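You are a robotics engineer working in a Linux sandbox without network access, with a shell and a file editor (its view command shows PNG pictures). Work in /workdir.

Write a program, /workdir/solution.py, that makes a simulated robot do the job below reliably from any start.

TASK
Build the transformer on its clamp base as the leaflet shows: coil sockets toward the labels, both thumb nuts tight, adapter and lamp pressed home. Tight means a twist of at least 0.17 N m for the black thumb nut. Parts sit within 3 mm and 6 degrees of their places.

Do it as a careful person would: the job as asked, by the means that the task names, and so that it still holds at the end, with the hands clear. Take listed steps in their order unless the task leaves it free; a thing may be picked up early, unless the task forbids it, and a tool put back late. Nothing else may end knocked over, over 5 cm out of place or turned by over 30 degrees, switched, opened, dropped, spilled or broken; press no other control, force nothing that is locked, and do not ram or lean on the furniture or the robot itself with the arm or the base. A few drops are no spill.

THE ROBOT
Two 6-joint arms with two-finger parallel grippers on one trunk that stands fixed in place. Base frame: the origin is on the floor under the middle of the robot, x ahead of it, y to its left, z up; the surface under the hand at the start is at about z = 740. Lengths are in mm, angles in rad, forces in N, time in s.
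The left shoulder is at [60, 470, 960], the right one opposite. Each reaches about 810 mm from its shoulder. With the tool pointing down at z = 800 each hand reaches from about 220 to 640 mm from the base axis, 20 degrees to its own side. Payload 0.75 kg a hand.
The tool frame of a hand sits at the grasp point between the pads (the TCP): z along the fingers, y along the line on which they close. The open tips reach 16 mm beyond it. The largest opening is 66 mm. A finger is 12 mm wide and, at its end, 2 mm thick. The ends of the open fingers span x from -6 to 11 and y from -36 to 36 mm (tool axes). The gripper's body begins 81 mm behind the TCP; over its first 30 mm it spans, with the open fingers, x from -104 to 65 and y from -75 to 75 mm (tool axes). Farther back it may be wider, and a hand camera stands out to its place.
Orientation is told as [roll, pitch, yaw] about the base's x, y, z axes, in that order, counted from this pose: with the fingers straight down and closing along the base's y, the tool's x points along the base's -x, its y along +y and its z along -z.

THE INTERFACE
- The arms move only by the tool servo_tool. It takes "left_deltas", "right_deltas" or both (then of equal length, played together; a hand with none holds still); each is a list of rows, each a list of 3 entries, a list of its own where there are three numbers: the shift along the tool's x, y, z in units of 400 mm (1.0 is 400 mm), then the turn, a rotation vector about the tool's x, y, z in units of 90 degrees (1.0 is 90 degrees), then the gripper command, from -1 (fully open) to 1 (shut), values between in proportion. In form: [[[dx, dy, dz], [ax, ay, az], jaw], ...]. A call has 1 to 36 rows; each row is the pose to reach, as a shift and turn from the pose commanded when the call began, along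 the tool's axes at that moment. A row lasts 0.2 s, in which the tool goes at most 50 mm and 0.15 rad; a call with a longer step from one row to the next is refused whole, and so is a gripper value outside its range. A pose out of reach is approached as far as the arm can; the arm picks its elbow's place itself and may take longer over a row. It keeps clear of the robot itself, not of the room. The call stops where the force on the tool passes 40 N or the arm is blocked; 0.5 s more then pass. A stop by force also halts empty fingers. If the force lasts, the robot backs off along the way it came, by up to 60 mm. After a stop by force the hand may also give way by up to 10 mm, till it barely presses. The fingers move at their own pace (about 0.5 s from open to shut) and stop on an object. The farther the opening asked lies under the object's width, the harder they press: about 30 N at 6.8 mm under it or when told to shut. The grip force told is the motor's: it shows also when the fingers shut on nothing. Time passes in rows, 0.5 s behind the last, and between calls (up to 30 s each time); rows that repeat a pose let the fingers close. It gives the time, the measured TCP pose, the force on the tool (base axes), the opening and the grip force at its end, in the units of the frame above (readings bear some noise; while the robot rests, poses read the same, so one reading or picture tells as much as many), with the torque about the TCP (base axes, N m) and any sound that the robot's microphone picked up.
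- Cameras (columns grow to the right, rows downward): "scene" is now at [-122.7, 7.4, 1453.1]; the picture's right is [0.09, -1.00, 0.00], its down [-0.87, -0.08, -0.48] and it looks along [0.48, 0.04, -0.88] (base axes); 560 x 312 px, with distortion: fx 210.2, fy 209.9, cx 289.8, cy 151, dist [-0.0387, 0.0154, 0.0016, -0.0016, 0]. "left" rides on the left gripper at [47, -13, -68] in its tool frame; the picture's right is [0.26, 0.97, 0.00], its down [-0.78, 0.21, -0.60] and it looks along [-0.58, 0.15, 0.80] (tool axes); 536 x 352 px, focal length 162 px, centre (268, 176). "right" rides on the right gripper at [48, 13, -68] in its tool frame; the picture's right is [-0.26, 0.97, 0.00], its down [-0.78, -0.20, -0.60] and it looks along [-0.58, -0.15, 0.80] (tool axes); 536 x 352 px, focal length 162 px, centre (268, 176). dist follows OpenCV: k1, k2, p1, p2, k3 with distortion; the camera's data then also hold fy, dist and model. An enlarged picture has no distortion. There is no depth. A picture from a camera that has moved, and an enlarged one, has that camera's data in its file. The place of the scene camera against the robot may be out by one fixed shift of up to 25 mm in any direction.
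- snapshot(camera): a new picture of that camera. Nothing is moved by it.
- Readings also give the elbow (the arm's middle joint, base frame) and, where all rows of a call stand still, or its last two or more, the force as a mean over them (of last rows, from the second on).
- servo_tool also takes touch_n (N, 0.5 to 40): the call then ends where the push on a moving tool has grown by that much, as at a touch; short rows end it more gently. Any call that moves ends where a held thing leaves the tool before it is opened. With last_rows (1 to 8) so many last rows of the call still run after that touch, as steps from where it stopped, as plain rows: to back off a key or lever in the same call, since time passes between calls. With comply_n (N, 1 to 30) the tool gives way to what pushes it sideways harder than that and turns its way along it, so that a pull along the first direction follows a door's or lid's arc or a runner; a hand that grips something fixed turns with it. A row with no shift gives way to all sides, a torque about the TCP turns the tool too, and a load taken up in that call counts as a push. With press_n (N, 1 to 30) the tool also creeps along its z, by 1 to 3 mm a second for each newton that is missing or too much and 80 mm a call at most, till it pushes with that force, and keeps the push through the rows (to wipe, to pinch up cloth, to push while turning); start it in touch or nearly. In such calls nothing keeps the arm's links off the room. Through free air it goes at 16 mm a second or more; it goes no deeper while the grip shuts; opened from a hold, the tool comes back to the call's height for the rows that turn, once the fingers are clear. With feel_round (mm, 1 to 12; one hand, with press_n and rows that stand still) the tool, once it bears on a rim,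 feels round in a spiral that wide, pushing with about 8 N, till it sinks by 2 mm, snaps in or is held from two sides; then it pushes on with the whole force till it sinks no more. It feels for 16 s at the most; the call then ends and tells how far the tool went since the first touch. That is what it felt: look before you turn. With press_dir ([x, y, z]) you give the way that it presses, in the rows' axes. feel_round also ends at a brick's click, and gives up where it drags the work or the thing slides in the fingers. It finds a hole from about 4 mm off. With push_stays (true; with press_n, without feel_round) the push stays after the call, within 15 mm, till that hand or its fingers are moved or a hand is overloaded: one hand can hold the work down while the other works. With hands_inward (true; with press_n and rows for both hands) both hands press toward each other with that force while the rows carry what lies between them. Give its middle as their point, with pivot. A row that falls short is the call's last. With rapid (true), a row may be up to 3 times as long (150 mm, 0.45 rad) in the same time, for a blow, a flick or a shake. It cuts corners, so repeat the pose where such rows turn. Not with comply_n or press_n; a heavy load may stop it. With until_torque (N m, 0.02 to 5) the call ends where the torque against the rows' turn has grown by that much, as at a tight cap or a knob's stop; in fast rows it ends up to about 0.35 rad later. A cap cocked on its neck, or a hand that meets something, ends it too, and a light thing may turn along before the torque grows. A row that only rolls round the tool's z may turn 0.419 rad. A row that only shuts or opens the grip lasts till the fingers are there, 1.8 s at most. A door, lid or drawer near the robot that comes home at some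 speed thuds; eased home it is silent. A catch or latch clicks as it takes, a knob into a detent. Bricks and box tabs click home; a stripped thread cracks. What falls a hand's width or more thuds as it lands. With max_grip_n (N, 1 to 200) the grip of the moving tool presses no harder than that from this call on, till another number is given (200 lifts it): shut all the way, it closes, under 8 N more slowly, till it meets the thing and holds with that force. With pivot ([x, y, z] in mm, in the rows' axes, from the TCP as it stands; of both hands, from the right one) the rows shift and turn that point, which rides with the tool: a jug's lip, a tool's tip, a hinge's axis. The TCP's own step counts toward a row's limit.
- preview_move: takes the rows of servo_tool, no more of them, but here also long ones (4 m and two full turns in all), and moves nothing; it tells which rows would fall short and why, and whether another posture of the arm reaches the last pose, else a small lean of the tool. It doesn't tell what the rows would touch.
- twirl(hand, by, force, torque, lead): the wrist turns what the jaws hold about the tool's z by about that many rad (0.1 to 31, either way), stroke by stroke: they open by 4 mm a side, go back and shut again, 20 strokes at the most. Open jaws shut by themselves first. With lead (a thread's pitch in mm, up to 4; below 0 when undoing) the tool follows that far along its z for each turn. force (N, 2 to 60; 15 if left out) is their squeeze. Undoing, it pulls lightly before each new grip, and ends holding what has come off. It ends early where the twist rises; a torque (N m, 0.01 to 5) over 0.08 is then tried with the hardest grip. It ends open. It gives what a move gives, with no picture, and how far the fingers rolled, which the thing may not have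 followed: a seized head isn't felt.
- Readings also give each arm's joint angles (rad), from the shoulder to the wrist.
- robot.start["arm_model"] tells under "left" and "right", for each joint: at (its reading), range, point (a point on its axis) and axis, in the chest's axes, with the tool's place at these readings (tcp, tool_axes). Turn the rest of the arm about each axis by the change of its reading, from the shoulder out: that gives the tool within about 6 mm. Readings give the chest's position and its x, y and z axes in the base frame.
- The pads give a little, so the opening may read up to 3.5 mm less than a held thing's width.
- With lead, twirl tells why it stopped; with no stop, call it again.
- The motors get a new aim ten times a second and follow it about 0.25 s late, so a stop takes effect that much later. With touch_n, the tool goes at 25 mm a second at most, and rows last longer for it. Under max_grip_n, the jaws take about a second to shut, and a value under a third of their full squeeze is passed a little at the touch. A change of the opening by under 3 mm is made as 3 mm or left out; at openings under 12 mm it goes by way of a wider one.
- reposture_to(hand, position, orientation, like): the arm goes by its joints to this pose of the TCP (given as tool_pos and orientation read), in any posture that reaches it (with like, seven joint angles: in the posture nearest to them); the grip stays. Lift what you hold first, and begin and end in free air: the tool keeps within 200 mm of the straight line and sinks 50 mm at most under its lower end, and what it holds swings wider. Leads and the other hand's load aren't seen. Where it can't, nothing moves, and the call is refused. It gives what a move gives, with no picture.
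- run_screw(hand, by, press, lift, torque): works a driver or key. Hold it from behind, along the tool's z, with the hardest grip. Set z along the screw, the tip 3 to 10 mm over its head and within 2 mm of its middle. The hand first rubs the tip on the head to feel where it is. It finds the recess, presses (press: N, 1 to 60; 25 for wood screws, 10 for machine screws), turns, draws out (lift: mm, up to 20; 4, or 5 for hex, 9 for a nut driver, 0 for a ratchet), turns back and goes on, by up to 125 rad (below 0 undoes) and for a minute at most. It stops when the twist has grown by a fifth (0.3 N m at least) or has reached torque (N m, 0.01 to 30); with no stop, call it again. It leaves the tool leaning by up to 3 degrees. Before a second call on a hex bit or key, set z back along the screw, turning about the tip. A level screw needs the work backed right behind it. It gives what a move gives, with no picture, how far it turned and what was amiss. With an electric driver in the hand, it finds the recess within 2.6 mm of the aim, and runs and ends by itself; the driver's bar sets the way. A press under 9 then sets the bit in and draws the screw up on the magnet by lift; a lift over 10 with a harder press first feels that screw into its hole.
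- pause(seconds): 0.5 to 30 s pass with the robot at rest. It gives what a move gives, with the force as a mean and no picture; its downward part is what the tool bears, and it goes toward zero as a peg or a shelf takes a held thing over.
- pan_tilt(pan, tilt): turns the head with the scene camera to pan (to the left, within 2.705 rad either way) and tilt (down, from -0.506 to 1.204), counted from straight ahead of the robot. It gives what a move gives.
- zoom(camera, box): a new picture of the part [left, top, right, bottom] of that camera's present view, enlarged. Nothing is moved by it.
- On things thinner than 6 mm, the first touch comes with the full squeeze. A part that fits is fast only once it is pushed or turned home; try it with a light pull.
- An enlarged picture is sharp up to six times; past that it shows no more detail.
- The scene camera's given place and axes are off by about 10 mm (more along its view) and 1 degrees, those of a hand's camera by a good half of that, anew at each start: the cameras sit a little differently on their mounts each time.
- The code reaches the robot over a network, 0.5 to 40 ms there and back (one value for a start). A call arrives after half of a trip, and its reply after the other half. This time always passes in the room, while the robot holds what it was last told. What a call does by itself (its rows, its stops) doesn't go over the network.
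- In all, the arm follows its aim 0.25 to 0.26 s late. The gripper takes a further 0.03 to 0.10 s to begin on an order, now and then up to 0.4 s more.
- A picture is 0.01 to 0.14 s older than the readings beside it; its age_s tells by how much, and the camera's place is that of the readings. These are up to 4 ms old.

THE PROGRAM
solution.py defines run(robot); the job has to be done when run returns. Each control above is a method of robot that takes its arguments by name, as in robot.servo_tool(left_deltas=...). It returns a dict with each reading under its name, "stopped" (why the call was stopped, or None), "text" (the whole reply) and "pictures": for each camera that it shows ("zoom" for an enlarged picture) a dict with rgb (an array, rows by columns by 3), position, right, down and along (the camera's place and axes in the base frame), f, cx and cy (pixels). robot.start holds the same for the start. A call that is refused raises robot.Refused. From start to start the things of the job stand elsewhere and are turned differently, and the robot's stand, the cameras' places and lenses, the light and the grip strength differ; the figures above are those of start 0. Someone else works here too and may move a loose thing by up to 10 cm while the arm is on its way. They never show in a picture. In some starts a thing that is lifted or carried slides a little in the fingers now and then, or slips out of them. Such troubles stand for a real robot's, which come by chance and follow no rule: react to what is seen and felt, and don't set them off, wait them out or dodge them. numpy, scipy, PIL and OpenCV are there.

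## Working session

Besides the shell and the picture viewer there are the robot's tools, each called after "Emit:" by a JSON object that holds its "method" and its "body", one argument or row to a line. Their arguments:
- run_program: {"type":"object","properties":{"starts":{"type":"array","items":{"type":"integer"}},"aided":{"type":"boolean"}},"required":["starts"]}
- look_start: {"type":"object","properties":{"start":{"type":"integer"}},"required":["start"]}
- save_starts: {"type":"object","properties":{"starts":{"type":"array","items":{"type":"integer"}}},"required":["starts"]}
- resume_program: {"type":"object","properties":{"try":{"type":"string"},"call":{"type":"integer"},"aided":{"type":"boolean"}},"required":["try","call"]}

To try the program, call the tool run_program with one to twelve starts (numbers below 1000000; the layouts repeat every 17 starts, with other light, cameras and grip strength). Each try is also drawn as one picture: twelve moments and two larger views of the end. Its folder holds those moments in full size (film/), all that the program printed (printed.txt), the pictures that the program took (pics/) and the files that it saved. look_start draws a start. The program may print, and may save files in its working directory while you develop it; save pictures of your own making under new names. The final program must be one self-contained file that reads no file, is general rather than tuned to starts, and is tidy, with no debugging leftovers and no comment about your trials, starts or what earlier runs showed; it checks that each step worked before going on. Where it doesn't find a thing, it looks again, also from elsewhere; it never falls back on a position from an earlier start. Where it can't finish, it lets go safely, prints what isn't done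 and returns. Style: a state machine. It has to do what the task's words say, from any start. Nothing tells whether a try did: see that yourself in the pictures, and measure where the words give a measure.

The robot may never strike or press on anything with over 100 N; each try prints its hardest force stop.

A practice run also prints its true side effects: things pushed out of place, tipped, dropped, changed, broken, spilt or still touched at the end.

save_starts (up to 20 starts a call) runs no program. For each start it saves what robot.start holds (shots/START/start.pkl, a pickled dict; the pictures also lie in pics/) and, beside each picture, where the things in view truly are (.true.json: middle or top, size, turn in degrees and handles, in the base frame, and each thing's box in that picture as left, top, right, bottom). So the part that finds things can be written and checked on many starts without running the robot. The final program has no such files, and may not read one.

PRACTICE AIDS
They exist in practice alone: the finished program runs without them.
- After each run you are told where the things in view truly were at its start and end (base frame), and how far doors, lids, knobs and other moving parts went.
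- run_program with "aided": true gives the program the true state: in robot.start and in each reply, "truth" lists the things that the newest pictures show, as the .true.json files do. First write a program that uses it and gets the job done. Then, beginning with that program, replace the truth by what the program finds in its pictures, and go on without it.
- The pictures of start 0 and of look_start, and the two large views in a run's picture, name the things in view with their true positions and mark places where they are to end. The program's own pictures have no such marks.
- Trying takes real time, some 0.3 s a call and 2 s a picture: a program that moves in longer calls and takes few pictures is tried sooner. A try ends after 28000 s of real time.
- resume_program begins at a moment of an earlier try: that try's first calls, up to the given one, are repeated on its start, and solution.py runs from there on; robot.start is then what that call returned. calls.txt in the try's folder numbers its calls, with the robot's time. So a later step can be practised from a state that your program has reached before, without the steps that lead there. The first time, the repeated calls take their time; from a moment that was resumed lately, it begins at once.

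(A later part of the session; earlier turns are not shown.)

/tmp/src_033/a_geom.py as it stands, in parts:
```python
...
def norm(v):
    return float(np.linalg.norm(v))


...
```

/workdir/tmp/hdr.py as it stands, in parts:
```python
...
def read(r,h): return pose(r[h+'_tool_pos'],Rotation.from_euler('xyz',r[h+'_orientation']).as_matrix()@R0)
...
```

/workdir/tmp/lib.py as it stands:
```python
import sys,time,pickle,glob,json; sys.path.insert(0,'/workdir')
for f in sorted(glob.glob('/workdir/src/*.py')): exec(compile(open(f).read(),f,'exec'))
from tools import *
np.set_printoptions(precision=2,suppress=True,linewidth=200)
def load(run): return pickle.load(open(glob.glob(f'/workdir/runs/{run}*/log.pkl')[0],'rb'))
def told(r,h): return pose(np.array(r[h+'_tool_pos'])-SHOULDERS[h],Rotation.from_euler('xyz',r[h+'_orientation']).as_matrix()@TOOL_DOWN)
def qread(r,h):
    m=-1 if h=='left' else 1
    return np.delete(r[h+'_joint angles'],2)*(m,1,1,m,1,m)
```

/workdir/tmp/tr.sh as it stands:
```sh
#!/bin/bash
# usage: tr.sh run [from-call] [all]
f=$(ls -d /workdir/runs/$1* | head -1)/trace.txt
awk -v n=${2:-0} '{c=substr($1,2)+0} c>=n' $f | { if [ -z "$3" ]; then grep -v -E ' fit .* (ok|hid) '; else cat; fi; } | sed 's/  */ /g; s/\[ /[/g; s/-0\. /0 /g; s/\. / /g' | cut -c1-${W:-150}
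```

```bash
cd /workdir && for s in 1 3 4 5 8 10; do echo "--- $s"; W=140 tmp/tr.sh 033_start$s 0 | grep -E ' push |SETBACK (lamp|adapter)|(lamp|adapter) (left|right) at|check (lamp|adapter)' | cut -c1-125 | head -24; done
```

```text
--- 1
[715 821s] adapter right at [450.1 -328.2 748.6 22.3 115.6 115 ] grasp [0 9.8 3.5 95.8 -95.8 47.3] rest False
[749 861s] push 10 [3.3, 6.6, 14.8] None T[0 0 3.] y181 t1
[752 862s] push 17 [13.7, 21.6, 6.7] None T[0 0 3.] y181 t1
[755 864s] push 24 [12.8, 20.5, 12.6] None T[1 -2 2.] y181 t3
[758 866s] push 31 [3.8, 4.3, 28.6] snap T[1 -2 -2.] y181 t2
[765 878s] check adapter 0.67 [0.4 -0.3 -0.2 0.1 -0.1 0.4] T[1 0 -1.] y181 t1
[765 878s] lamp right at [649.1 -244.6 748.5 85.1 -34.6 -34.5] grasp [0 11.2 8.1 85.5 85.5 -57.1] rest False
[773 889s] lamp right at [649.6 -245.3 749.3 84.4 -36 -32 ] grasp [0 12.1 6.6 80.2 80.2 -61.5] rest False
[834 938s] SETBACK lamp it does not go down
[883 970s] SETBACK lamp it does not go down
[887 973s] SETBACK lamp no free path for the right arm
[891 975s] SETBACK lamp no free path for the right arm
[895 978s] SETBACK lamp no free path for the right arm
[899 980s] SETBACK lamp no free path for the right arm
[901 983s] SETBACK lamp no free path for the right arm
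[903 985s] SETBACK lamp no free path for the right arm
[905 987s] SETBACK lamp no free path for the right arm
[907 989s] SETBACK lamp no free path for the right arm
[909 991s] SETBACK lamp no free path for the right arm
[911 993s] SETBACK lamp no free path for the right arm
[913 995s] SETBACK lamp no free path for the right arm
[915 998s] SETBACK lamp no free path for the right arm
[917 1000s] SETBACK lamp no free path for the right arm
[919 1002s] SETBACK lamp no free path for the right arm
--- 3
[709 827s] adapter right at [367.8 -335.2 757.9 47.3 -93 -96.5] grasp [0 7.2 11.7 100.8 100.8 -41.8] rest False
[716 835s] adapter right at [367.8 -335 757.6 49.2 -94.3 -95.3] grasp [0 7.2 11.7 100.8 100.8 -41.8] rest False
[750 867s] push 10 [-2.9, -4.8, 13.5] None T[-1 0 3.] y180 t2
[753 868s] push 17 [-0.1, -5.6, 14.9] snap T[0 0 -1.] y180 t2
[759 875s] check adapter 0.67 [0.4 0.6 -0.5 0.5 -0.3 0 ] T[0 0 -1.] y180 t2
[759 875s] lamp right at [556.7 -206.4 757.6 75 59.4 58.7] grasp [0 13.4 -3.2 69.3 -69.3 69.3] rest [351.2 -150.7 757.5 52.4 
[766 885s] lamp right at [556.4 -206.7 758.2 73 60.2 58.4] grasp [0 9.9 -0.2 69.3 -69.3 69.3] rest [350.9 -176 757.5 37.9 -10
[789 913s] lamp right at [350.8 -176.3 757.8 37.4 -105.4 -103.5] grasp [0 8.6 5.9 105.7 -105.7 35.9] rest False
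[794 918s] lamp right at [350.8 -177.1 758.1 36 -101.5 -106.8] grasp [0 4.7 9.3 100.8 100.8 -41.8] rest False
[829 956s] push 10 [1.0, 3.1, 14.4] None T[1 0 5.] y181 t2
[832 958s] push 17 [9.3, 13.8, 7.1] None T[2 0 5.] y181 t2
[835 959s] push 24 [12.3, 15.9, 11.0] None T[2 0 5.] y181 t2
[838 961s] push 31 [7.8, 7.1, 13.8] None T[3 -2 3.] y182 t4
[846 969s] check lamp 0.71 [1.4 -2.1 5.9 1.6 0.7 0.9] T[2 0 4.] y182 t2
[846 969s] lamp right at [407.6 -66.3 819.4 1.6 -0.7 -89.3] grasp [0 -5.7 8.7 -119.3 -119.3 -15.7] rest False
[856 982s] SETBACK lamp it is not where it was
[871 997s] check lamp 0.71 [1.4 -1.9 5.7 1.6 0.9 1.2] T[2 0 4.] y182 t2
[871 997s] lamp right at [407.7 -66.5 819.3 1.8 -0.6 -89.1] grasp [0 -5.7 8.7 -119.3 -119.3 -15.7] rest False
[885 1014s] push 10 [-5.9, -9.4, 12.2] None T[1 0 3.] y181 t1
[889 1016s] push 17 [12.5, 15.7, 6.8] None T[2 -2 3.] y180 t1
[893 1018s] push 24 [12.8, 16.9, 11.3] None T[2 -2 3.] y180 t2
[897 1020s] push 31 [5.8, 4.1, 10.9] None T[2 0 3.] y180 t2
[907 1033s] check lamp 0.69 [0.7 -1.3 5.2 1.4 0.2 0.1] T[2 0 4.] y181 t1
[907 1033s] lamp right at [407.4 -66.2 819.2 1.4 -1.1 -90 ] grasp [0 1.9 10.2 -123.4 123.4 8.1] rest False
--- 4
[689 814s] adapter right at [461.6 -258.2 753.1 33.3 -93.6 -126.5] grasp [0 9.4 4.5 74.8 74.8 -65.6] rest [344.7 -24.9 757.5 
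[696 821s] adapter right at [460.6 -258.4 753.3 33.1 -94.7 -127.9] grasp [0 9.4 4.5 74.8 74.8 -65.6] rest [344.7 -24.9 757.5 
[718 845s] adapter left at [343.6 -26.4 757.6 64 -76.4 -77 ] grasp [0 10.7 8.7 105.7 -105.7 35.9] rest False
[754 888s] push 10 [0.6, -1.3, 12.1] None T[-1 0 4.] y180 t1
[757 889s] push 17 [6.1, -7.5, 4.7] None T[-1 0 3.] y180 t1
[760 891s] push 24 [10.3, -12.6, 8.5] None T[0 -2 3.] y180 t4
[763 893s] push 31 [5.6, -0.6, 12.3] None T[-1 -2 3.] y180 t5
[772 905s] check adapter 0.7 [-0.8 -0.3 3.9 0.9 -0.1 -0.1] T[0 0 4.] y180 t2
[772 905s] adapter left at [406.6 104.4 818.5 0.2 -1.2 -89.7] grasp [0 0.5 10.4 -119.3 119.3 15.7] rest False
[785 918s] push 10 [-6.6, 7.6, 11.0] None T[0 0 3.] y180 t1
[788 920s] push 17 [14.5, -15.0, 5.5] None T[0 -2 3.] y181 t2
[791 922s] push 24 [16.4, -18.6, 10.5] None T[-1 -2 3.] y181 t3
[794 924s] push 31 [15.9, -17.3, 23.9] snap T[-1 -2 -1.] y180 t4
[800 931s] check adapter 0.68 [-1 0.1 -0.1 1.7 0.2 -1.1] T[-1 0 -1.] y180 t2
[800 931s] lamp right at [606.5 -201.1 748.5 29.1 110.7 110.6] grasp [0 11.2 -8.1 52.4 -52.4 78.5] rest [344.1 -109 757.5 86 
[808 943s] lamp right at [606.7 -200.7 748.8 28.8 108.8 112.1] grasp [0 8.7 -5.7 58.1 -58.1 75.7] rest [401.2 -145.7 757.5 52
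[831 969s] lamp right at [400.4 -145.4 757.6 52.3 -91.3 -90.4] grasp [0 10.7 8.7 105.7 -105.7 35.9] rest False
[866 1006s] push 10 [-4.8, -13.2, 14.2] None T[0 0 4.] y180 t1
[869 1008s] push 17 [-1.6, -9.6, 17.8] None T[0 0 3.] y180 t2
[872 1010s] push 24 [6.4, 9.8, 24.4] snap T[2 -2 -2.] y180 t3
[879 1022s] check lamp 0.72 [0.8 -1.1 0 -0.1 -0.4 -0.3] T[1 0 -1.] y180 t2
--- 5
[611 707s] adapter right at [399.7 -236.3 748.6 72.9 63.9 63.7] grasp [0 9.4 4.5 74.8 74.8 -65.6] rest [339.7 -29.9 757.5 64.
[619 717s] adapter right at [399.2 -235.8 750.1 69.8 58 66.8] grasp [0 9.9 -3.2 69.3 -69.3 69.3] rest [339.7 -29.9 757.5 64.3
[623 728s] adapter right at [398.5 -236.8 749.1 72.2 62.9 63.2] grasp [0 12.9 4.9 74.8 74.8 -65.6] rest [339.7 -29.9 757.5 64
[647 760s] adapter left at [339.2 -29.9 757.8 63.2 -75.7 -77.3] grasp [0 10.7 8.7 105.7 -105.7 35.9] rest False
[683 805s] push 10 [3.1, -1.5, 12.3] None T[-1 0 3.] y180 t1
[686 807s] push 17 [11.0, -13.9, 4.6] None T[-1 0 3.] y180 t1
[689 808s] push 24 [12.8, -11.1, 10.0] None T[-1 0 3.] y179 t1
[692 810s] push 31 [10.2, -10.1, 11.6] None T[-1 -2 2.] y179 t2
[701 822s] check adapter 0.7 [-0.9 -0.4 3.3 1.7 -0.5 -0.6] T[-1 0 3.] y179 t2
[701 822s] adapter left at [359.5 154 817.7 0.5 -2.2 -91 ] grasp [0 1.9 10.2 -123.4 123.4 8.1] rest False
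[715 836s] push 10 [-2.3, 4.8, 4.8] None T[-1 -2 3.] y180 t0
[718 838s] push 17 [14.1, -13.2, 4.6] None T[-1 -2 3.] y180 t1
[721 839s] push 24 [14.2, -14.7, 8.9] None T[-1 -2 3.] y180 t2
[724 841s] push 31 [15.9, -13.7, 11.2] None T[-2 -2 3.] y180 t2
[732 849s] check adapter 0.7 [-0.4 -0.4 4.3 0 0.2 0.1] T[-1 -2 4.] y180 t1
[732 849s] adapter left at [359.2 153.7 818.7 0 -0.9 -90.4] grasp [0 -4.5 9.4 -123.4 -123.4 -8.1] rest False
[746 866s] push 10 [8.0, -10.7, 2.3] None T[-1 -2 4.] y180 t1
[749 868s] push 17 [10.9, -11.2, 6.7] None T[-2 -2 4.] y180 t1
[752 869s] push 24 [10.6, -12.0, 12.0] None T[-2 0 3.] y180 t1
[755 871s] push 31 [2.5, -1.1, 16.6] snap T[-2 0 -1.] y179 t1
[762 882s] check adapter 0.68 [-0.9 -0.4 0.3 1.7 0.2 -0.4] T[-2 0 -1.] y179 t1
[762 882s] lamp right at [450.8 -53.4 757.5 84.4 -36.8 -36.8] grasp [0 14.9 -19.9 75.7 -75.7 64.9] rest False
[770 893s] lamp right at [451 -53.7 757.8 85.6 -36.8 -36.3] grasp [0 14.9 -20.2 75.1 -75.1 65.3] rest False
[792 915s] lamp right at [300.6 -88.8 757.8 87.2 -30.8 -31.1] grasp [0 10.2 -1.9 74.8 -74.8 65.6] rest [324.1 -149 757.5 86 3
--- 8
[709 837s] adapter right at [462.5 -278 748.5 66.2 -73.6 -73.6] grasp [0 9.4 4.5 74.8 74.8 -65.6] rest [349.7 -24.9 757.5 64.
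[714 846s] adapter right at [462 -278.6 748.9 67.8 -74 -71.7] grasp [0 9.9 -3.2 69.3 -69.3 69.3] rest [349.7 -54.8 757.5 52.4
[737 875s] adapter left at [349.4 -54.1 757.6 52.3 -90.5 -90.7] grasp [0 10.7 8.7 105.7 -105.7 35.9] rest False
[772 915s] push 10 [0.9, 0.0, 13.5] None T[0 0 5.] y180 t2
[775 917s] push 17 [10.0, -11.5, 6.7] None T[0 0 5.] y180 t1
[778 918s] push 24 [11.4, -15.2, 10.2] None T[-1 -2 3.] y179 t4
[781 920s] push 31 [6.8, -7.9, 12.5] None T[-2 -2 3.] y179 t5
[790 933s] check adapter 0.72 [-1.2 -0.3 3.8 1.1 -0.6 -0.3] T[-1 -2 4.] y179 t2
[790 933s] adapter left at [411.1 103.8 818.3 0.1 -1.6 -90.3] grasp [0 0.5 10.4 -119.3 119.3 15.7] rest False
[803 945s] push 10 [-3.4, 6.9, 9.4] None T[-1 -2 3.] y180 t1
[806 947s] push 17 [10.5, -14.9, 7.2] None T[-1 -2 3.] y179 t1
[809 949s] push 24 [14.1, -15.6, 11.9] None T[-2 -2 3.] y180 t1
[812 950s] push 31 [17.1, -17.1, 15.4] None T[-2 -2 3.] y180 t2
[820 958s] check adapter 0.73 [-1 -0.2 3.9 0.4 -0.2 -0.3] T[-2 -2 4.] y179 t1
[820 958s] adapter left at [411.2 104.2 818.3 0 -1 -90.4] grasp [0 -4.5 9.4 -123.4 -123.4 -8.1] rest False
[834 975s] push 10 [-7.4, 8.7, 13.0] None T[-2 0 3.] y179 t1
[837 977s] push 17 [-1.5, 4.0, 17.0] None T[-2 0 3.] y179 t1
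[840 978s] push 24 [12.7, -12.6, 8.6] None T[-2 -2 1.] y179 t1
[843 980s] push 31 [14.2, -12.6, 9.3] snap T[-2 0 -1.] y179 t2
[850 992s] check adapter 0.69 [-1.7 -0.9 0.6 1.2 0 -1.4] T[-2 0 -0.] y179 t1
[850 992s] lamp left at [580.4 50.6 755 88.8 21.2 -17.6] grasp [-4.2 10.9 -5.7 17.7 40.7 -72.1] rest False
[855 999s] lamp left at [581.9 51.2 754.1 88.6 16.4 -16.9] grasp [-3.7 12.3 -12.3 13.8 39 -82.2] rest False
[879 1030s] lamp left at [349.9 173.5 757.6 52.8 90.2 90.7] grasp [0 12.1 6.6 80.2 80.2 -61.5] rest False
[939 1083s] push 10 [-4.0, 1.6, 11.4] None T[1 -2 9.] y180 t5
--- 10
[602 722s] adapter right at [483.3 -183.6 767.4 -56.4 77.8 60 ] grasp [-9.7 0 5.5 0 85.6 0 ] rest False
[610 735s] adapter right at [492.5 -186.3 757.7 15.8 120.1 118.4] grasp [0 10.2 1.9 63.7 63.7 -72.7] rest [399.7 -54.8 757.5 
[632 758s] adapter left at [401 -53.6 757.5 53.1 -89.9 -90.1] grasp [0 9.5 10 110.4 -110.4 29.6] rest False
[667 801s] push 10 [-1.3, 4.3, 10.8] None T[1 0 5.] y180 t0
[670 803s] push 17 [9.0, -6.7, 18.0] None T[1 0 4.] y180 t0
[673 805s] push 24 [16.4, -14.6, 11.9] None T[0 -2 4.] y180 t2
[676 807s] push 31 [7.2, -4.8, 12.2] None T[-1 -2 3.] y180 t4
[685 819s] check adapter 0.73 [-0.6 -0.5 4.3 1.3 -0.2 -0.1] T[-1 0 4.] y180 t2
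[685 819s] adapter left at [459.5 158.6 819 0.4 -1.5 -90.9] grasp [0 0.5 10.4 -119.3 119.3 15.7] rest False
[698 831s] push 10 [-7.7, 5.9, 10.9] None T[0 0 4.] y181 t0
[701 833s] push 17 [13.5, -11.5, 8.1] None T[0 0 4.] y181 t1
[704 834s] push 24 [16.5, -13.6, 10.5] None T[-1 -1 3.] y181 t1
[707 836s] push 31 [16.3, -14.2, 15.9] None T[-1 -2 3.] y180 t3
[715 844s] check adapter 0.73 [-0.3 -0.2 4 0.7 -0.2 0 ] T[-1 0 4.] y180 t1
[715 844s] adapter left at [458.9 158.7 818.7 0.1 -1.1 -90.7] grasp [0 -4.5 9.4 -123.4 -123.4 -8.1] rest False
[729 861s] push 10 [-6.6, 5.7, 7.6] None T[-2 0 4.] y178 t1
[732 863s] push 17 [-2.4, 6.1, 14.5] None T[-2 0 2.] y178 t0
[735 865s] push 24 [3.9, -3.5, 15.8] snap T[-2 -1 -1.] y179 t2
[742 876s] check adapter 0.72 [-1.2 -0.4 0.1 2 0.6 -1.8] T[-2 0 -1.] y179 t1
[742 876s] lamp right at [636.5 -90.6 754.1 85.3 -1.2 -28.7] grasp [-3.1 4.6 11.4 102.4 98.5 -18.6] rest False
[750 888s] lamp right at [636.3 -90.2 753.9 85.4 -1.4 -26.4] grasp [-3.6 11 11.5 105.8 -116.2 56.6] rest False
[773 916s] lamp right at [400.3 -121.1 757.7 88 14.5 14.9] grasp [0 10.4 -0.5 80.2 -80.2 61.5] rest [401.3 -25.2 757.5 64.3 -
[795 942s] lamp left at [400.6 -25.9 757.7 64 -76.9 -75.9] grasp [0 10.7 8.7 105.7 -105.7 35.9] rest False
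[830 982s] push 10 [8.6, -10.0, 2.3] None T[-1 -1 5.] y181 t1
```

```bash
cd /workdir; grep -l press_n exp/* dev/* tmp/*.py 2>/dev/null; grep -c . runs/033_start4/calls.txt; sed -n '753,764p' runs/033_start4/calls.txt | cut -c1-220
```

```text
880
753 886.1 s zoom
754 887.5 s servo_tool
755 887.5 s zoom
756 887.8 s zoom
757 889.2 s servo_tool
758 889.3 s zoom
759 889.6 s zoom
760 891.0 s servo_tool
761 891.0 s zoom
762 891.3 s zoom
763 893.1 s servo_tool
764 893.1 s zoom
```

```bash
cd /workdir && rm -f tmp/a.png; ls runs/033_start4/fits/076[0-9]*jpg runs/033_start4/fits/075[0-9]*jpg | xargs -n1 basename | tr '\n' ' '; python tools.py tmp/a.png 2 0.75 runs/033_start4/fits/0755_left.jpg runs/033_start4/fits/0764_left.jpg runs/033_start4/fits/0756_scene.jpg runs/033_start4/fits/0765_scene.jpg
```

```text
0750_scene.jpg 0752_left.jpg 0753_scene.jpg 0755_left.jpg 0756_scene.jpg 0758_left.jpg 0759_scene.jpg 0761_left.jpg 0762_scene.jpg 0764_left.jpg 0765_scene.jpg 0768_left.jpg 
```

View /workdir/tmp/a.png

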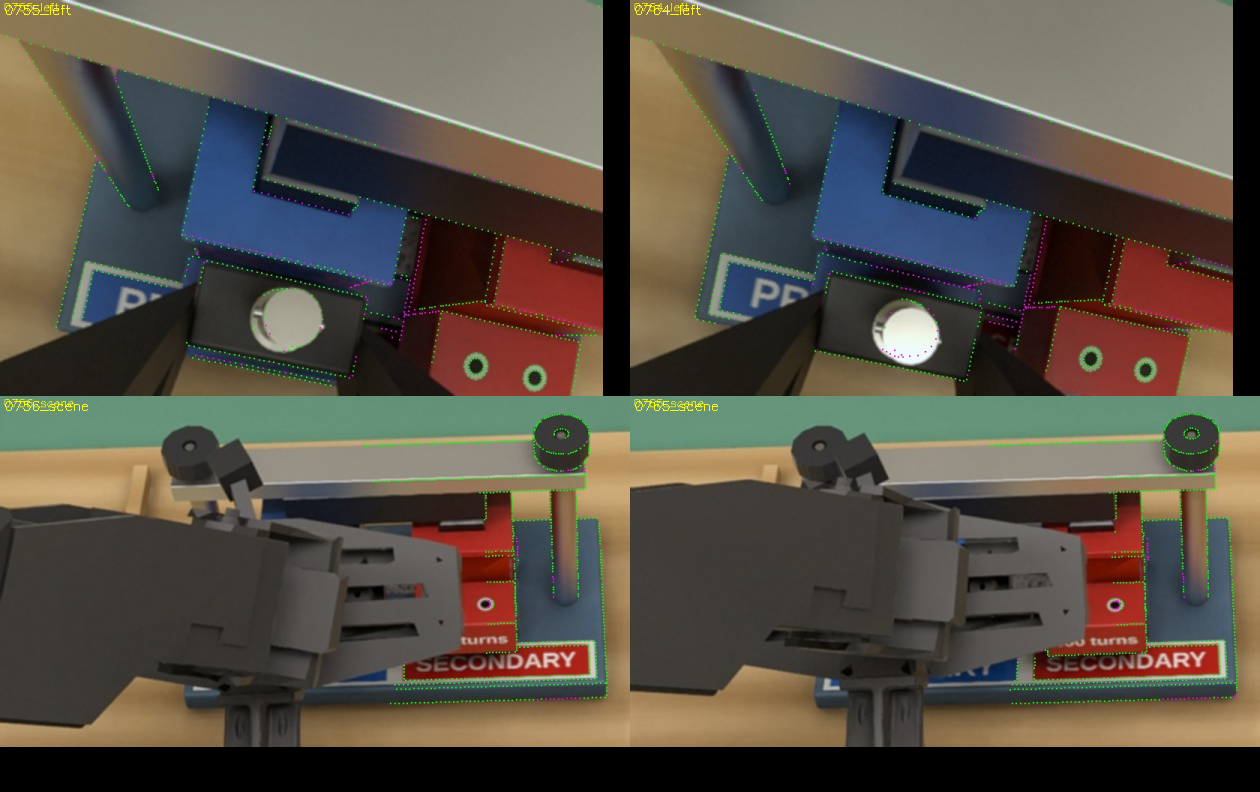

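```bash
cd /workdir && W=135 tmp/tr.sh 033_start10 815 | tail -28; echo; W=135 tmp/tr.sh 033_start8 890 | head -60 | grep -v '=='
```

```text
[986 1134s] released [-0.3 0.5 4.1 1 0.2 -0.5] T[-1 -1 4.] y179 t1
[986 1134s] == check (1595)
[989 1139s] check lamp 0.73 [0 0.4 4.9 1.8 -0.4 -0.7] T[-1 -1 4.] y179 t1
[989 1139s] == choose (1599)
[989 1139s] lamp left at [456.2 89.8 819.5 1.6 -1.4 -91.9] grasp [0 -10.2 2.2 -90.7 -90.7 -52.4] rest False
[989 1139s] == approach (1599)
[993 1147s] == grasp (1606)
[997 1150s] off [16.5 -0.7 -7.9 0.1 0 0.1]
[999 1152s] off [14.1 -0.3 -7.3 0.2 -0.1 0.1]
[1001 1153s] off [1.2 0.1 -0.8 0 0 0.1]
[1002 1154s] width 32.7 34 32.9
[1002 1154s] == press (1614)
[1003 1156s] push 10 [2.4, -1.1, 2.2] None T[-2 -1 4.] y179 t1
[1005 1156s] off seat [-0.6 0.7 4.3 -0.2 -0.2 -0.3] F [2.4, -1.1, 2.2] T[-2 -1 4.] y179 t1
[1006 1158s] push 17 [7.0, -2.0, 6.2] None T[-2 -1 4.] y179 t1
[1008 1158s] off seat [-0.6 0.8 4.3 -0.1 -0.4 -0.2] F [7.0, -2.0, 6.2] T[-2 -1 4.] y179 t1
[1009 1159s] push 24 [7.6, -4.8, 11.4] None T[-2 -1 4.] y179 t1
[1011 1159s] off seat [-0.6 0.7 4.3 -0.2 -0.5 -0.2] F [7.6, -4.8, 11.4] T[-2 -1 4.] y179 t1
[1012 1161s] push 31 [13.7, -13.7, 10.7] None T[-2 -2 1.] y179 t3
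[1014 1161s] off seat [-0.6 -0.3 1.2 0.4 -0.8 0 ] F [13.7, -13.7, 10.7] T[-2 -2 0.] y179 t3
[1014 1161s] == release (1634)
[1017 1165s] fit l yoke JUMP n44 s0.71 v0.57 m53 [2.1 0.2 0 0 0.1 0 ]
[1017 1165s] released [-0.6 0.1 1.5 0.8 -0.4 -0.3] T[-2 -1 1.] y179 t1
[1017 1165s] == check (1638)
[1021 1174s] check lamp 0.75 [-0.3 -0.1 1.9 1.4 -0.8 -0.4] T[-2 -1 1.] y179 t1
[1021 1174s] == choose (1645)
[1021 1174s] == finish (1645)
[1022 1178s] == report (1648)

[890 1042s] off [0.2 0.3 0.9 -0.1 0.1 -0.2]
[891 1044s] width 32.9 34 32.9
[893 1046s] in hand [0.2 0.2 1.2 0.3 0.4 0.1]
[896 1053s] off seat [1.1 2 31.6 -5.3 -0.4 -0.8] F [-2.8, 10.4, 4.4] T[1 2 31.] y179 t1
[899 1056s] off seat [-0.2 0.1 24.4 -0.2 -0.1 0.2] F [-2.6, 8.6, 6.0] T[0 0 24.] y180 t4
[902 1057s] off seat [0.1 -0.5 20 -0.2 0.2 0 ] F [-0.7, 7.8, 5.4] T[0 0 19.] y180 t5
[905 1059s] off seat [-0.1 -0.5 16.6 0.1 0.1 -0.4] F [-3.8, 7.4, 5.7] T[0 0 16.] y180 t5
[907 1062s] fit l blue coil NO n64 s0.29 v0.59 m7 [1 1.1 0 0 -0.4 -0.1]
[908 1062s] off seat [-0.1 0.5 14.3 0.3 -0.1 0.2] F [-5.9, 8.7, 9.6] T[0 0 13.] y180 t5
[911 1064s] off seat [-0.1 -0.3 19.6 0 0.2 0 ] F [3.8, -11.6, -9.4] T[0 0 19.] y180 t5
[914 1065s] off seat [0.1 -0.6 16.5 0 0 -0.1] F [-3.2, 9.3, 5.7] T[0 0 16.] y180 t5
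[916 1068s] fit l blue coil NO n68 s0.29 v0.61 m9 [1.2 1.3 -0.1 0 -0.4 -0.2]
[917 1068s] off seat [-0.1 0.5 13.9 0.1 -0.1 0.1] F [-7.1, 12.6, 9.8] T[0 0 13.] y180 t5
[920 1070s] off seat [0.1 1.2 18.4 0 -0.1 -0.1] F [3.3, -11.7, -8.8] T[0 2 18.] y180 t5
[923 1071s] off seat [0.3 1.6 16.6 -0.4 0.1 0 ] F [-2.2, 9.4, 5.3] T[1 2 16.] y180 t4
[926 1074s] off seat [1.1 2.3 14.8 0.3 -0.2 0.3] F [-2.9, 8.7, 8.8] T[2 2 14.] y180 t5
[929 1076s] off seat [-1.4 -2 19.1 0.3 0.1 0.2] F [3.8, -8.5, -8.0] T[-1 -2 18.] y180 t5
[932 1078s] off seat [-0.2 -2.1 17.3 -0.1 0.1 0.2] F [-3.1, 9.9, 4.9] T[0 -2 16.] y180 t5
[935 1080s] off seat [0.8 -0.8 12.1 -0.2 -0.1 0.4] F [-5.8, 10.3, 9.0] T[1 -2 11.] y180 t5
[938 1082s] off seat [1 -0.9 11.9 0.8 0.1 0.3] F [-7.8, 10.9, 11.7] T[1 -2 11.] y180 t6
[939 1083s] push 10 [-4.0, 1.6, 11.4] None T[1 -2 9.] y180 t5
[941 1083s] off seat [0.9 -1.3 10 0.4 -0.2 0.5] F [-4.0, 1.6, 11.4] T[1 -2 9.] y180 t5
[942 1085s] push 17 [-4.3, 2.3, 12.0] None T[1 -2 8.] y180 t5
[944 1085s] off seat [0.9 -1.2 9.6 0.2 -0.4 0.6] F [-4.3, 2.3, 12.0] T[1 -2 8.] y180 t5
[945 1086s] push 24 [-3.1, 3.1, 12.6] None T[1 -2 8.] y180 t5
[947 1086s] off seat [0.8 -1.2 9.5 0 -0.4 0.7] F [-3.1, 3.1, 12.6] T[1 -2 8.] y180 t5
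[948 1088s] push 31 [-3.6, 2.7, 12.6] None T[1 -2 8.] y180 t5
[950 1088s] off seat [0.8 -1.1 9.5 0 -0.4 0.7] F [-3.6, 2.7, 12.6] T[1 -2 8.] y180 t5
[953 1092s] fit l lamp NO n17 s0.13 v1.00 m4 [-1.8 2 8 0 0.4 -0.1]
[953 1092s] released [15.4 3.5 41.7 4.1 -3.3 0.1] T[-50 -36 -52.] y181 t90
[956 1097s] fit l lamp NO n25 s0.13 v1.00 m3 [0.9 -1.5 -2.7 1 -1.8 -0.8]
[956 1097s] check lamp 0 [15.4 3.5 41.7 4.1 -3.3 0.1] T[-50 -36 -52.] y181 t90
[958 1101s] fit l lamp NO n21 s0.10 v1.00 m4 [-0.4 -0.8 4.9 -1.7 1.9 -0.1]
[958 1101s] check lamp 0 [15.3 3.5 41.8 4.1 -3.3 0.1] T[-50 -36 -52.] y181 t90
[968 1105s] locate scene lamp 0.59 [339.7 77.4 824.6 114 -21.5 21.5] 0.39
[978 1111s] locate left lamp 0 False None
[988 1114s] locate left lamp 0.54 [652.2 331 757 0 90 0 ] 0.35
[998 1118s] locate left lamp 0.5 [375.6 81.9 766 -76.6 64.3 76.6] 0.4
[1008 1121s] locate left lamp 1.28 [375.3 86.2 766 69.3 69.3 -69.3] 0.66
[1008 1121s] lamp right at [374.7 86.3 766 72.2 67.3 -72.1] grasp [-10.5 -1.2 4.3 -135.8 5.5 -86 ] rest False
[1016 1137s] off [-8.7 -3.4 -16.2 0.1 0 0.1]
[1018 1139s] off [-7.4 -2.4 -14.3 0.1 0.1 0 ]
[1020 1140s] off [0.4 0.6 0.8 0 0.2 0 ]
[1021 1142s] width 16.1 17.0 33.5
[1024 1144s] in hand [3.6 -1.9 1 -14.1 -4.1 -14.8]
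```

```bash
cd /workdir && W=135 tmp/tr.sh 033_start8 893 all | grep -E 'lamp|off seat' | head -14; rm -f tmp/a.png; python tools.py tmp/a.png 2 0.75 runs/033_start8/fits/0893_left.jpg runs/033_start8/fits/0895_left.jpg runs/033_start8/fits/0904_left.jpg runs/033_start8/fits/0905_scene.jpg
```

```text
[893 1046s] fit l lamp ok n168 s0.63 v0.90 m0 [0.1 -0.1 0.4 0.4 -0.1 0 ]
[895 1053s] fit l lamp ok n127 s0.50 v0.85 m5 [0.8 0 0.2 -0.6 5.1 -0.8]
[896 1053s] fit s lamp hid n0 s0.00 v0.00 m0 [0 0 0 0 0 0.]
[896 1053s] off seat [1.1 2 31.6 -5.3 -0.4 -0.8] F [-2.8, 10.4, 4.4] T[1 2 31.] y179 t1
[898 1056s] fit l lamp ok n130 s0.52 v0.85 m1 [-0.1 -0.1 0.1 0.1 0.2 0.4]
[899 1056s] fit s lamp hid n0 s0.00 v0.00 m0 [0 0 0 0 0 0.]
[899 1056s] off seat [-0.2 0.1 24.4 -0.2 -0.1 0.2] F [-2.6, 8.6, 6.0] T[0 0 24.] y180 t4
[901 1057s] fit l lamp ok n138 s0.52 v0.88 m0 [-0.3 -0.1 -0.2 0 0.1 0.1]
[902 1057s] fit s lamp hid n0 s0.00 v0.00 m0 [0 0 0 0 0 0.]
[902 1057s] off seat [0.1 -0.5 20 -0.2 0.2 0 ] F [-0.7, 7.8, 5.4] T[0 0 19.] y180 t5
[904 1059s] fit l lamp ok n142 s0.53 v0.88 m0 [-0.3 -0.1 0 0 -0.1 -0.3]
[905 1059s] fit s lamp hid n0 s0.00 v0.00 m0 [0 0 0 0 0 0.]
[905 1059s] off seat [-0.1 -0.5 16.6 0.1 0.1 -0.4] F [-3.8, 7.4, 5.7] T[0 0 16.] y180 t5
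[907 1062s] fit l lamp ok n123 s0.48 v0.78 m1 [0.5 0 0.2 0.1 0.1 0.4]
```

View /workdir/tmp/a.png

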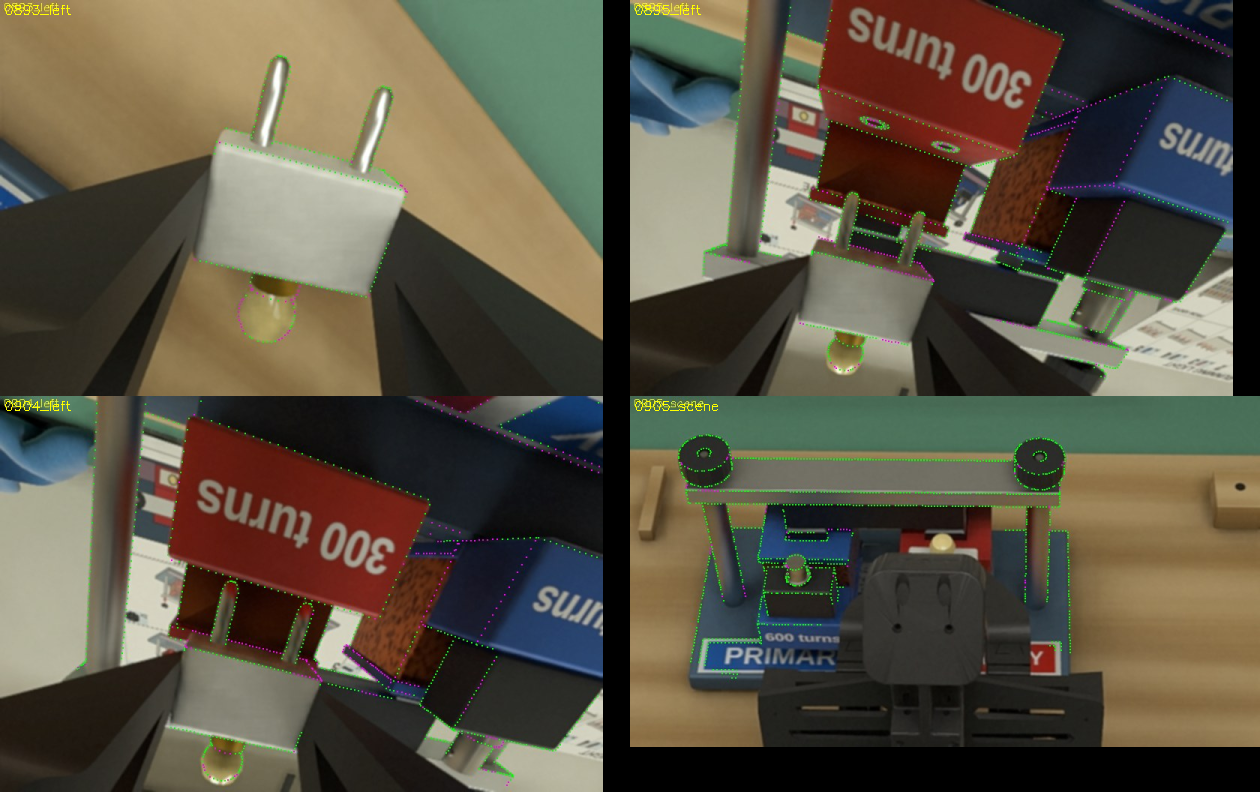

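```bash
cd /workdir && W=125 tmp/tr.sh 033_start1 773 | grep -v '==' | sed -n '8,22p;38,42p' | sed 's/F \[[^]]*\]//'; echo; W=140 tmp/tr.sh 033_start8 1008 | grep -E 'lamp (left|right) at|SETBACK' | awk 'NR<=3 || NR%4==0' | cut -c1-140; echo;  W=125 tmp/tr.sh 033_start6 0 | awk '/ yoke (left|right) at/{p=1} p' | grep -v -E '==| off \[' | head -36 | sed 's/F \[[^]]*\]//'
```

```text
[791 912s] fit r blue coil NO n54 s0.29 v0.67 m6 [-0.7 0.3 -0.3 0 -0.4 0 ]
[792 912s] off seat [-0.9 0.2 29.6 -3.2 0.3 -0.2]  T[-1 -2 29.] y180 t1
[794 914s] fit r blue coil NO n46 s0.25 v0.73 m4 [-0.5 0.5 -0.1 0 -0.1 0 ]
[795 914s] off seat [-0.4 -1.3 23.2 -2.2 0 -0.1]  T[0 -2 22.] y180 t2
[797 916s] fit r blue coil NO n45 s0.20 v0.82 m2 [-0.2 0.4 0 -0.1 0 -0.1]
[798 916s] off seat [-0.4 -0.7 19.7 -0.3 0.3 -0.1]  T[0 0 19.] y180 t4
[801 917s] off seat [-0.5 0.1 18.2 0.1 0 -0.3]  T[0 0 18.] y180 t5
[803 920s] fit r blue coil NO n49 s0.29 v0.84 m4 [-1.1 0.2 0.2 0.1 -0.2 0 ]
[804 920s] off seat [-1.3 0 14.5 0.3 0.3 0.2]  T[-1 0 13.] y181 t5
[807 922s] off seat [-0.9 -0.1 18.3 0.1 0.1 -0.1]  T[-1 0 18.] y180 t5
[810 923s] off seat [-1 -0.3 16.5 -0.3 0.1 0.1]  T[-1 0 16.] y181 t4
[812 925s] fit r blue coil NO n48 s0.27 v0.85 m5 [-0.7 0.4 0.1 0.1 -0.4 0 ]
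[813 925s] off seat [-0.3 0.2 14.2 0 0.3 0.1]  T[0 0 13.] y181 t5
[816 927s] off seat [-0.8 1.3 19.1 0 -0.1 -0.1]  T[-1 2 18.] y181 t4
[819 929s] off seat [-0.5 0.9 16.6 0 0.1 0.1]  T[-1 2 16.] y181 t4
[856 952s] off seat [-0.5 -0.5 19.4 0 -0.4 0.1]  T[-1 0 19.] y181 t5
[858 954s] fit r blue coil NO n51 s0.29 v0.83 m4 [-0.3 0.3 -0.2 0.1 -0.4 0 ]
[859 954s] off seat [0.2 0.7 20.2 0.2 0.4 0 ]  T[0 2 19.] y181 t5
[861 956s] fit r blue coil NO n48 s0.28 v0.84 m2 [-0.8 0.2 0.2 0 -0.2 0.1]
[862 956s] off seat [0.3 0.5 14.4 0.5 -0.3 -0.1]  T[0 0 13.] y181 t5

[1008 1121s] lamp right at [374.7 86.3 766 72.2 67.3 -72.1] grasp [-10.5 -1.2 4.3 -135.8 5.5 -86 ] rest False
[1033 1157s] lamp right at [350.8 -116.7 766.1 -91 51.1 91.9] grasp [-9.6 0 5.7 0 86.8 0 ] rest False
[1056 1189s] lamp right at [348.6 -116 766.2 -31.1 85.1 31.4] grasp [-9.6 0 5.7 0 87.1 0 ] rest False
[1078 1210s] lamp right at [348.6 -115.3 766.2 -31.3 85.1 31.5] grasp [-9.6 0 5.7 0 87.1 0 ] rest False
[1166 1300s] lamp right at [348.9 -114.4 766.2 -31.3 85.1 31.7] grasp [-9.6 0 5.7 0 87.1 0 ] rest False
[1255 1389s] lamp right at [348.5 -114.9 766.2 -31.1 85.2 31.5] grasp [-9.6 0 5.7 0 87.1 0 ] rest False
[1343 1479s] lamp right at [348.7 -115.1 766.2 -31.3 85.1 31.6] grasp [-9.6 0 5.7 0 87.1 0 ] rest False
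[1431 1567s] lamp right at [398.7 -145.6 766.2 -15.9 88.2 15.9] grasp [-9.6 0 5.7 0 87 0 ] rest False

[209 266s] yoke left at [330.3 247.2 759.2 -0.1 -0.4 22.2] grasp [3.2 0 9.9 0 180 0 ] rest False
[223 285s] width 19.6 20 32.8
[225 286s] in hand [-1 -0.4 0 -0.2 2.6 -0.6]
[226 289s] SETBACK yoke the left arm was stopped: stopped in row 8 (left hand): the held thing left the tool; the commanded p
[237 294s] locate scene yoke 0 False None
[248 301s] locate left yoke 0 False None
[258 305s] locate left yoke 0 False None
[268 309s] locate left yoke 0.55 [388 179.4 806.2 -35.3 -12.9 48.3] 0.45
[278 313s] locate left yoke 0.1 [396.8 111.5 818.4 -42.4 24.5 143.4] 0.12
[289 322s] locate right yoke 0 False None
[299 326s] locate right yoke 0 False None
[309 330s] locate right yoke 0 False None
[319 333s] locate right yoke 0.4 [410.6 151.9 771.1 0 0 50 ] 0.35
[319 333s] SETBACK yoke the yoke is not in sight
[329 338s] locate scene yoke 0 False None
[339 344s] locate left yoke 0 False None
[349 348s] locate left yoke 0 False None
[359 351s] locate left yoke 0.35 [382.7 131.1 800.3 -41.9 7.4 105.8] 0.23
[369 355s] locate left yoke 0.29 [393.7 109 817 -42.6 19.9 134.1] 0.21
[380 365s] locate right yoke 0 False None
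[390 368s] locate right yoke 0 False None
[400 372s] locate right yoke 0 False None
[410 375s] locate right yoke 0.41 [409.6 154.6 771.1 0 0 50 ] 0.35
[410 375s] SETBACK yoke the yoke is not in sight
[420 380s] locate scene yoke 0 False None
[430 386s] locate left yoke 0 False None
[440 390s] locate left yoke 0.63 [432.3 178.5 809.8 -6.1 10.6 29.9] 0.48
[440 390s] yoke left at [426.5 178.5 809.8 -9.3 8 30.8] grasp [-8.6 0 5.9 170.4 0 57.9] rest False
[443 397s] fit l yoke NO n26 s0.04 v1.00 m4 [-2.3 3.6 0.1 0.7 -0.9 4.5]
[449 397s] locate left yoke 0.12 [405.4 115.6 817.9 -34.1 -4 108.2] 0.13
[449 397s] SETBACK yoke it is not where it was
[460 406s] locate scene yoke 0 False None
[470 411s] locate left yoke 0 False None
[480 415s] locate left yoke 0.2 [428.1 211.8 847.2 15.7 -33.7 38.6] 0.21
[490 419s] locate left yoke 0.31 [382.9 130.5 800.3 -41.9 7.4 105.8] 0.23
[500 423s] locate left yoke 0.19 [395.7 112.2 818.5 -42.4 24.5 143.4] 0.13
```

```bash
cd /workdir && W=140 tmp/tr.sh 033_start8 1056 | head -14; rm -f tmp/a.png; python tools.py tmp/a.png 1 0.8 runs/033_start6/fits/0237_scene.jpg; python - <<'E'
exec(open('/workdir/tmp/lib2.py').read())
log=load('033_start6'); last=None
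for i,l in enumerate(log):
    for t in l[2].get('truth') or []:
        if t['name']=='iron yoke' and i>222 and (last is None or norm(np.array(t['centre'])-last)>15): print(i,t); last=np.array(t['centre'])
        if t['name']=='clamp base' and i==237: print(t['centre'],t['yaw'])
im=cv2.imread('/workdir/tmp/a.png'); print(im.shape)
E
```

```text
[1056 1189s] == choose (1770)
[1056 1189s] lamp right at [348.6 -116 766.2 -31.1 85.1 31.4] grasp [-9.6 0 5.7 0 87.1 0 ] rest False
[1056 1189s] == approach (1772)
[1059 1194s] == grasp (1776)
[1063 1197s] off [-1.4 -0.2 -19.7 0 0 0.1]
[1065 1198s] off [-1.3 0.2 -16.1 0 0.1 -0.3]
[1067 1200s] off [0.9 0.9 -0.4 -0.2 0.2 -0.3]
[1068 1201s] width 15.7 17.0 32.6
[1070 1203s] in hand [0.1 -0.2 0.3 -0.2 0.5 -1.8]
[1070 1203s] == carry (1788)
[1070 1203s] == set_down (1789)
[1078 1210s] == choose (1799)
[1078 1210s] lamp right at [348.6 -115.3 766.2 -31.3 85.1 31.5] grasp [-9.6 0 5.7 0 87.1 0 ] rest False
[1078 1210s] == approach (1801)
223 {'name': 'iron yoke', 'centre': [326.0, 249.0, 759.0], 'size': [90.0, 20.0, 20.0], 'yaw': 22.0, 'tilt': 0, 'foot_top_z': [749.0, 769.0]}
224 {'name': 'iron yoke', 'centre': [326.0, 249.0, 793.0], 'size': [90.0, 20.0, 20.0], 'yaw': 22.0, 'tilt': 0, 'foot_top_z': [783.0, 803.0]}
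226 {'name': 'iron yoke', 'centre': [406.0, 145.0, 773.0], 'size': [90.0, 20.0, 20.0], 'yaw': 36.0, 'tilt': 0, 'foot_top_z': [763.0, 783.0]}
1832 {'name': 'iron yoke', 'centre': [403.0, 147.0, 875.0], 'size': [90.0, 20.0, 20.0], 'yaw': 29.0, 'tilt': 32, 'foot_top_z': [842.0, 908.0]}
1834 {'name': 'iron yoke', 'centre': [343.0, 186.0, 851.0], 'size': [90.0, 20.0, 20.0], 'yaw': -119.0, 'tilt': 35, 'foot_top_z': [816.0, 885.0]}
1835 {'name': 'iron yoke', 'centre': [344.0, 180.0, 770.0], 'size': [90.0, 20.0, 20.0], 'yaw': -115.0, 'tilt': 15, 'foot_top_z': [749.0, 791.0]}
1855 {'name': 'iron yoke', 'centre': [344.0, 171.0, 794.0], 'size': [90.0, 20.0, 20.0], 'yaw': -111.0, 'tilt': 1, 'foot_top_z': [784.0, 804.0]}
1857 {'name': 'iron yoke', 'centre': [427.0, 85.0, 859.0], 'size': [90.0, 20.0, 20.0], 'yaw': 46.0, 'tilt': 1, 'foot_top_z': [848.0, 870.0]}
1858 {'name': 'iron yoke', 'centre': [447.0, 69.0, 859.0], 'size': [90.0, 20.0, 20.0], 'yaw': 90.0, 'tilt': 2, 'foot_top_z': [848.0, 870.0]}
1867 {'name': 'iron yoke', 'centre': [445.0, 69.0, 844.0], 'size': [90.0, 20.0, 20.0], 'yaw': 90.0, 'tilt': 1, 'foot_top_z': [834.0, 855.0]}
(570, 1162, 3)
```

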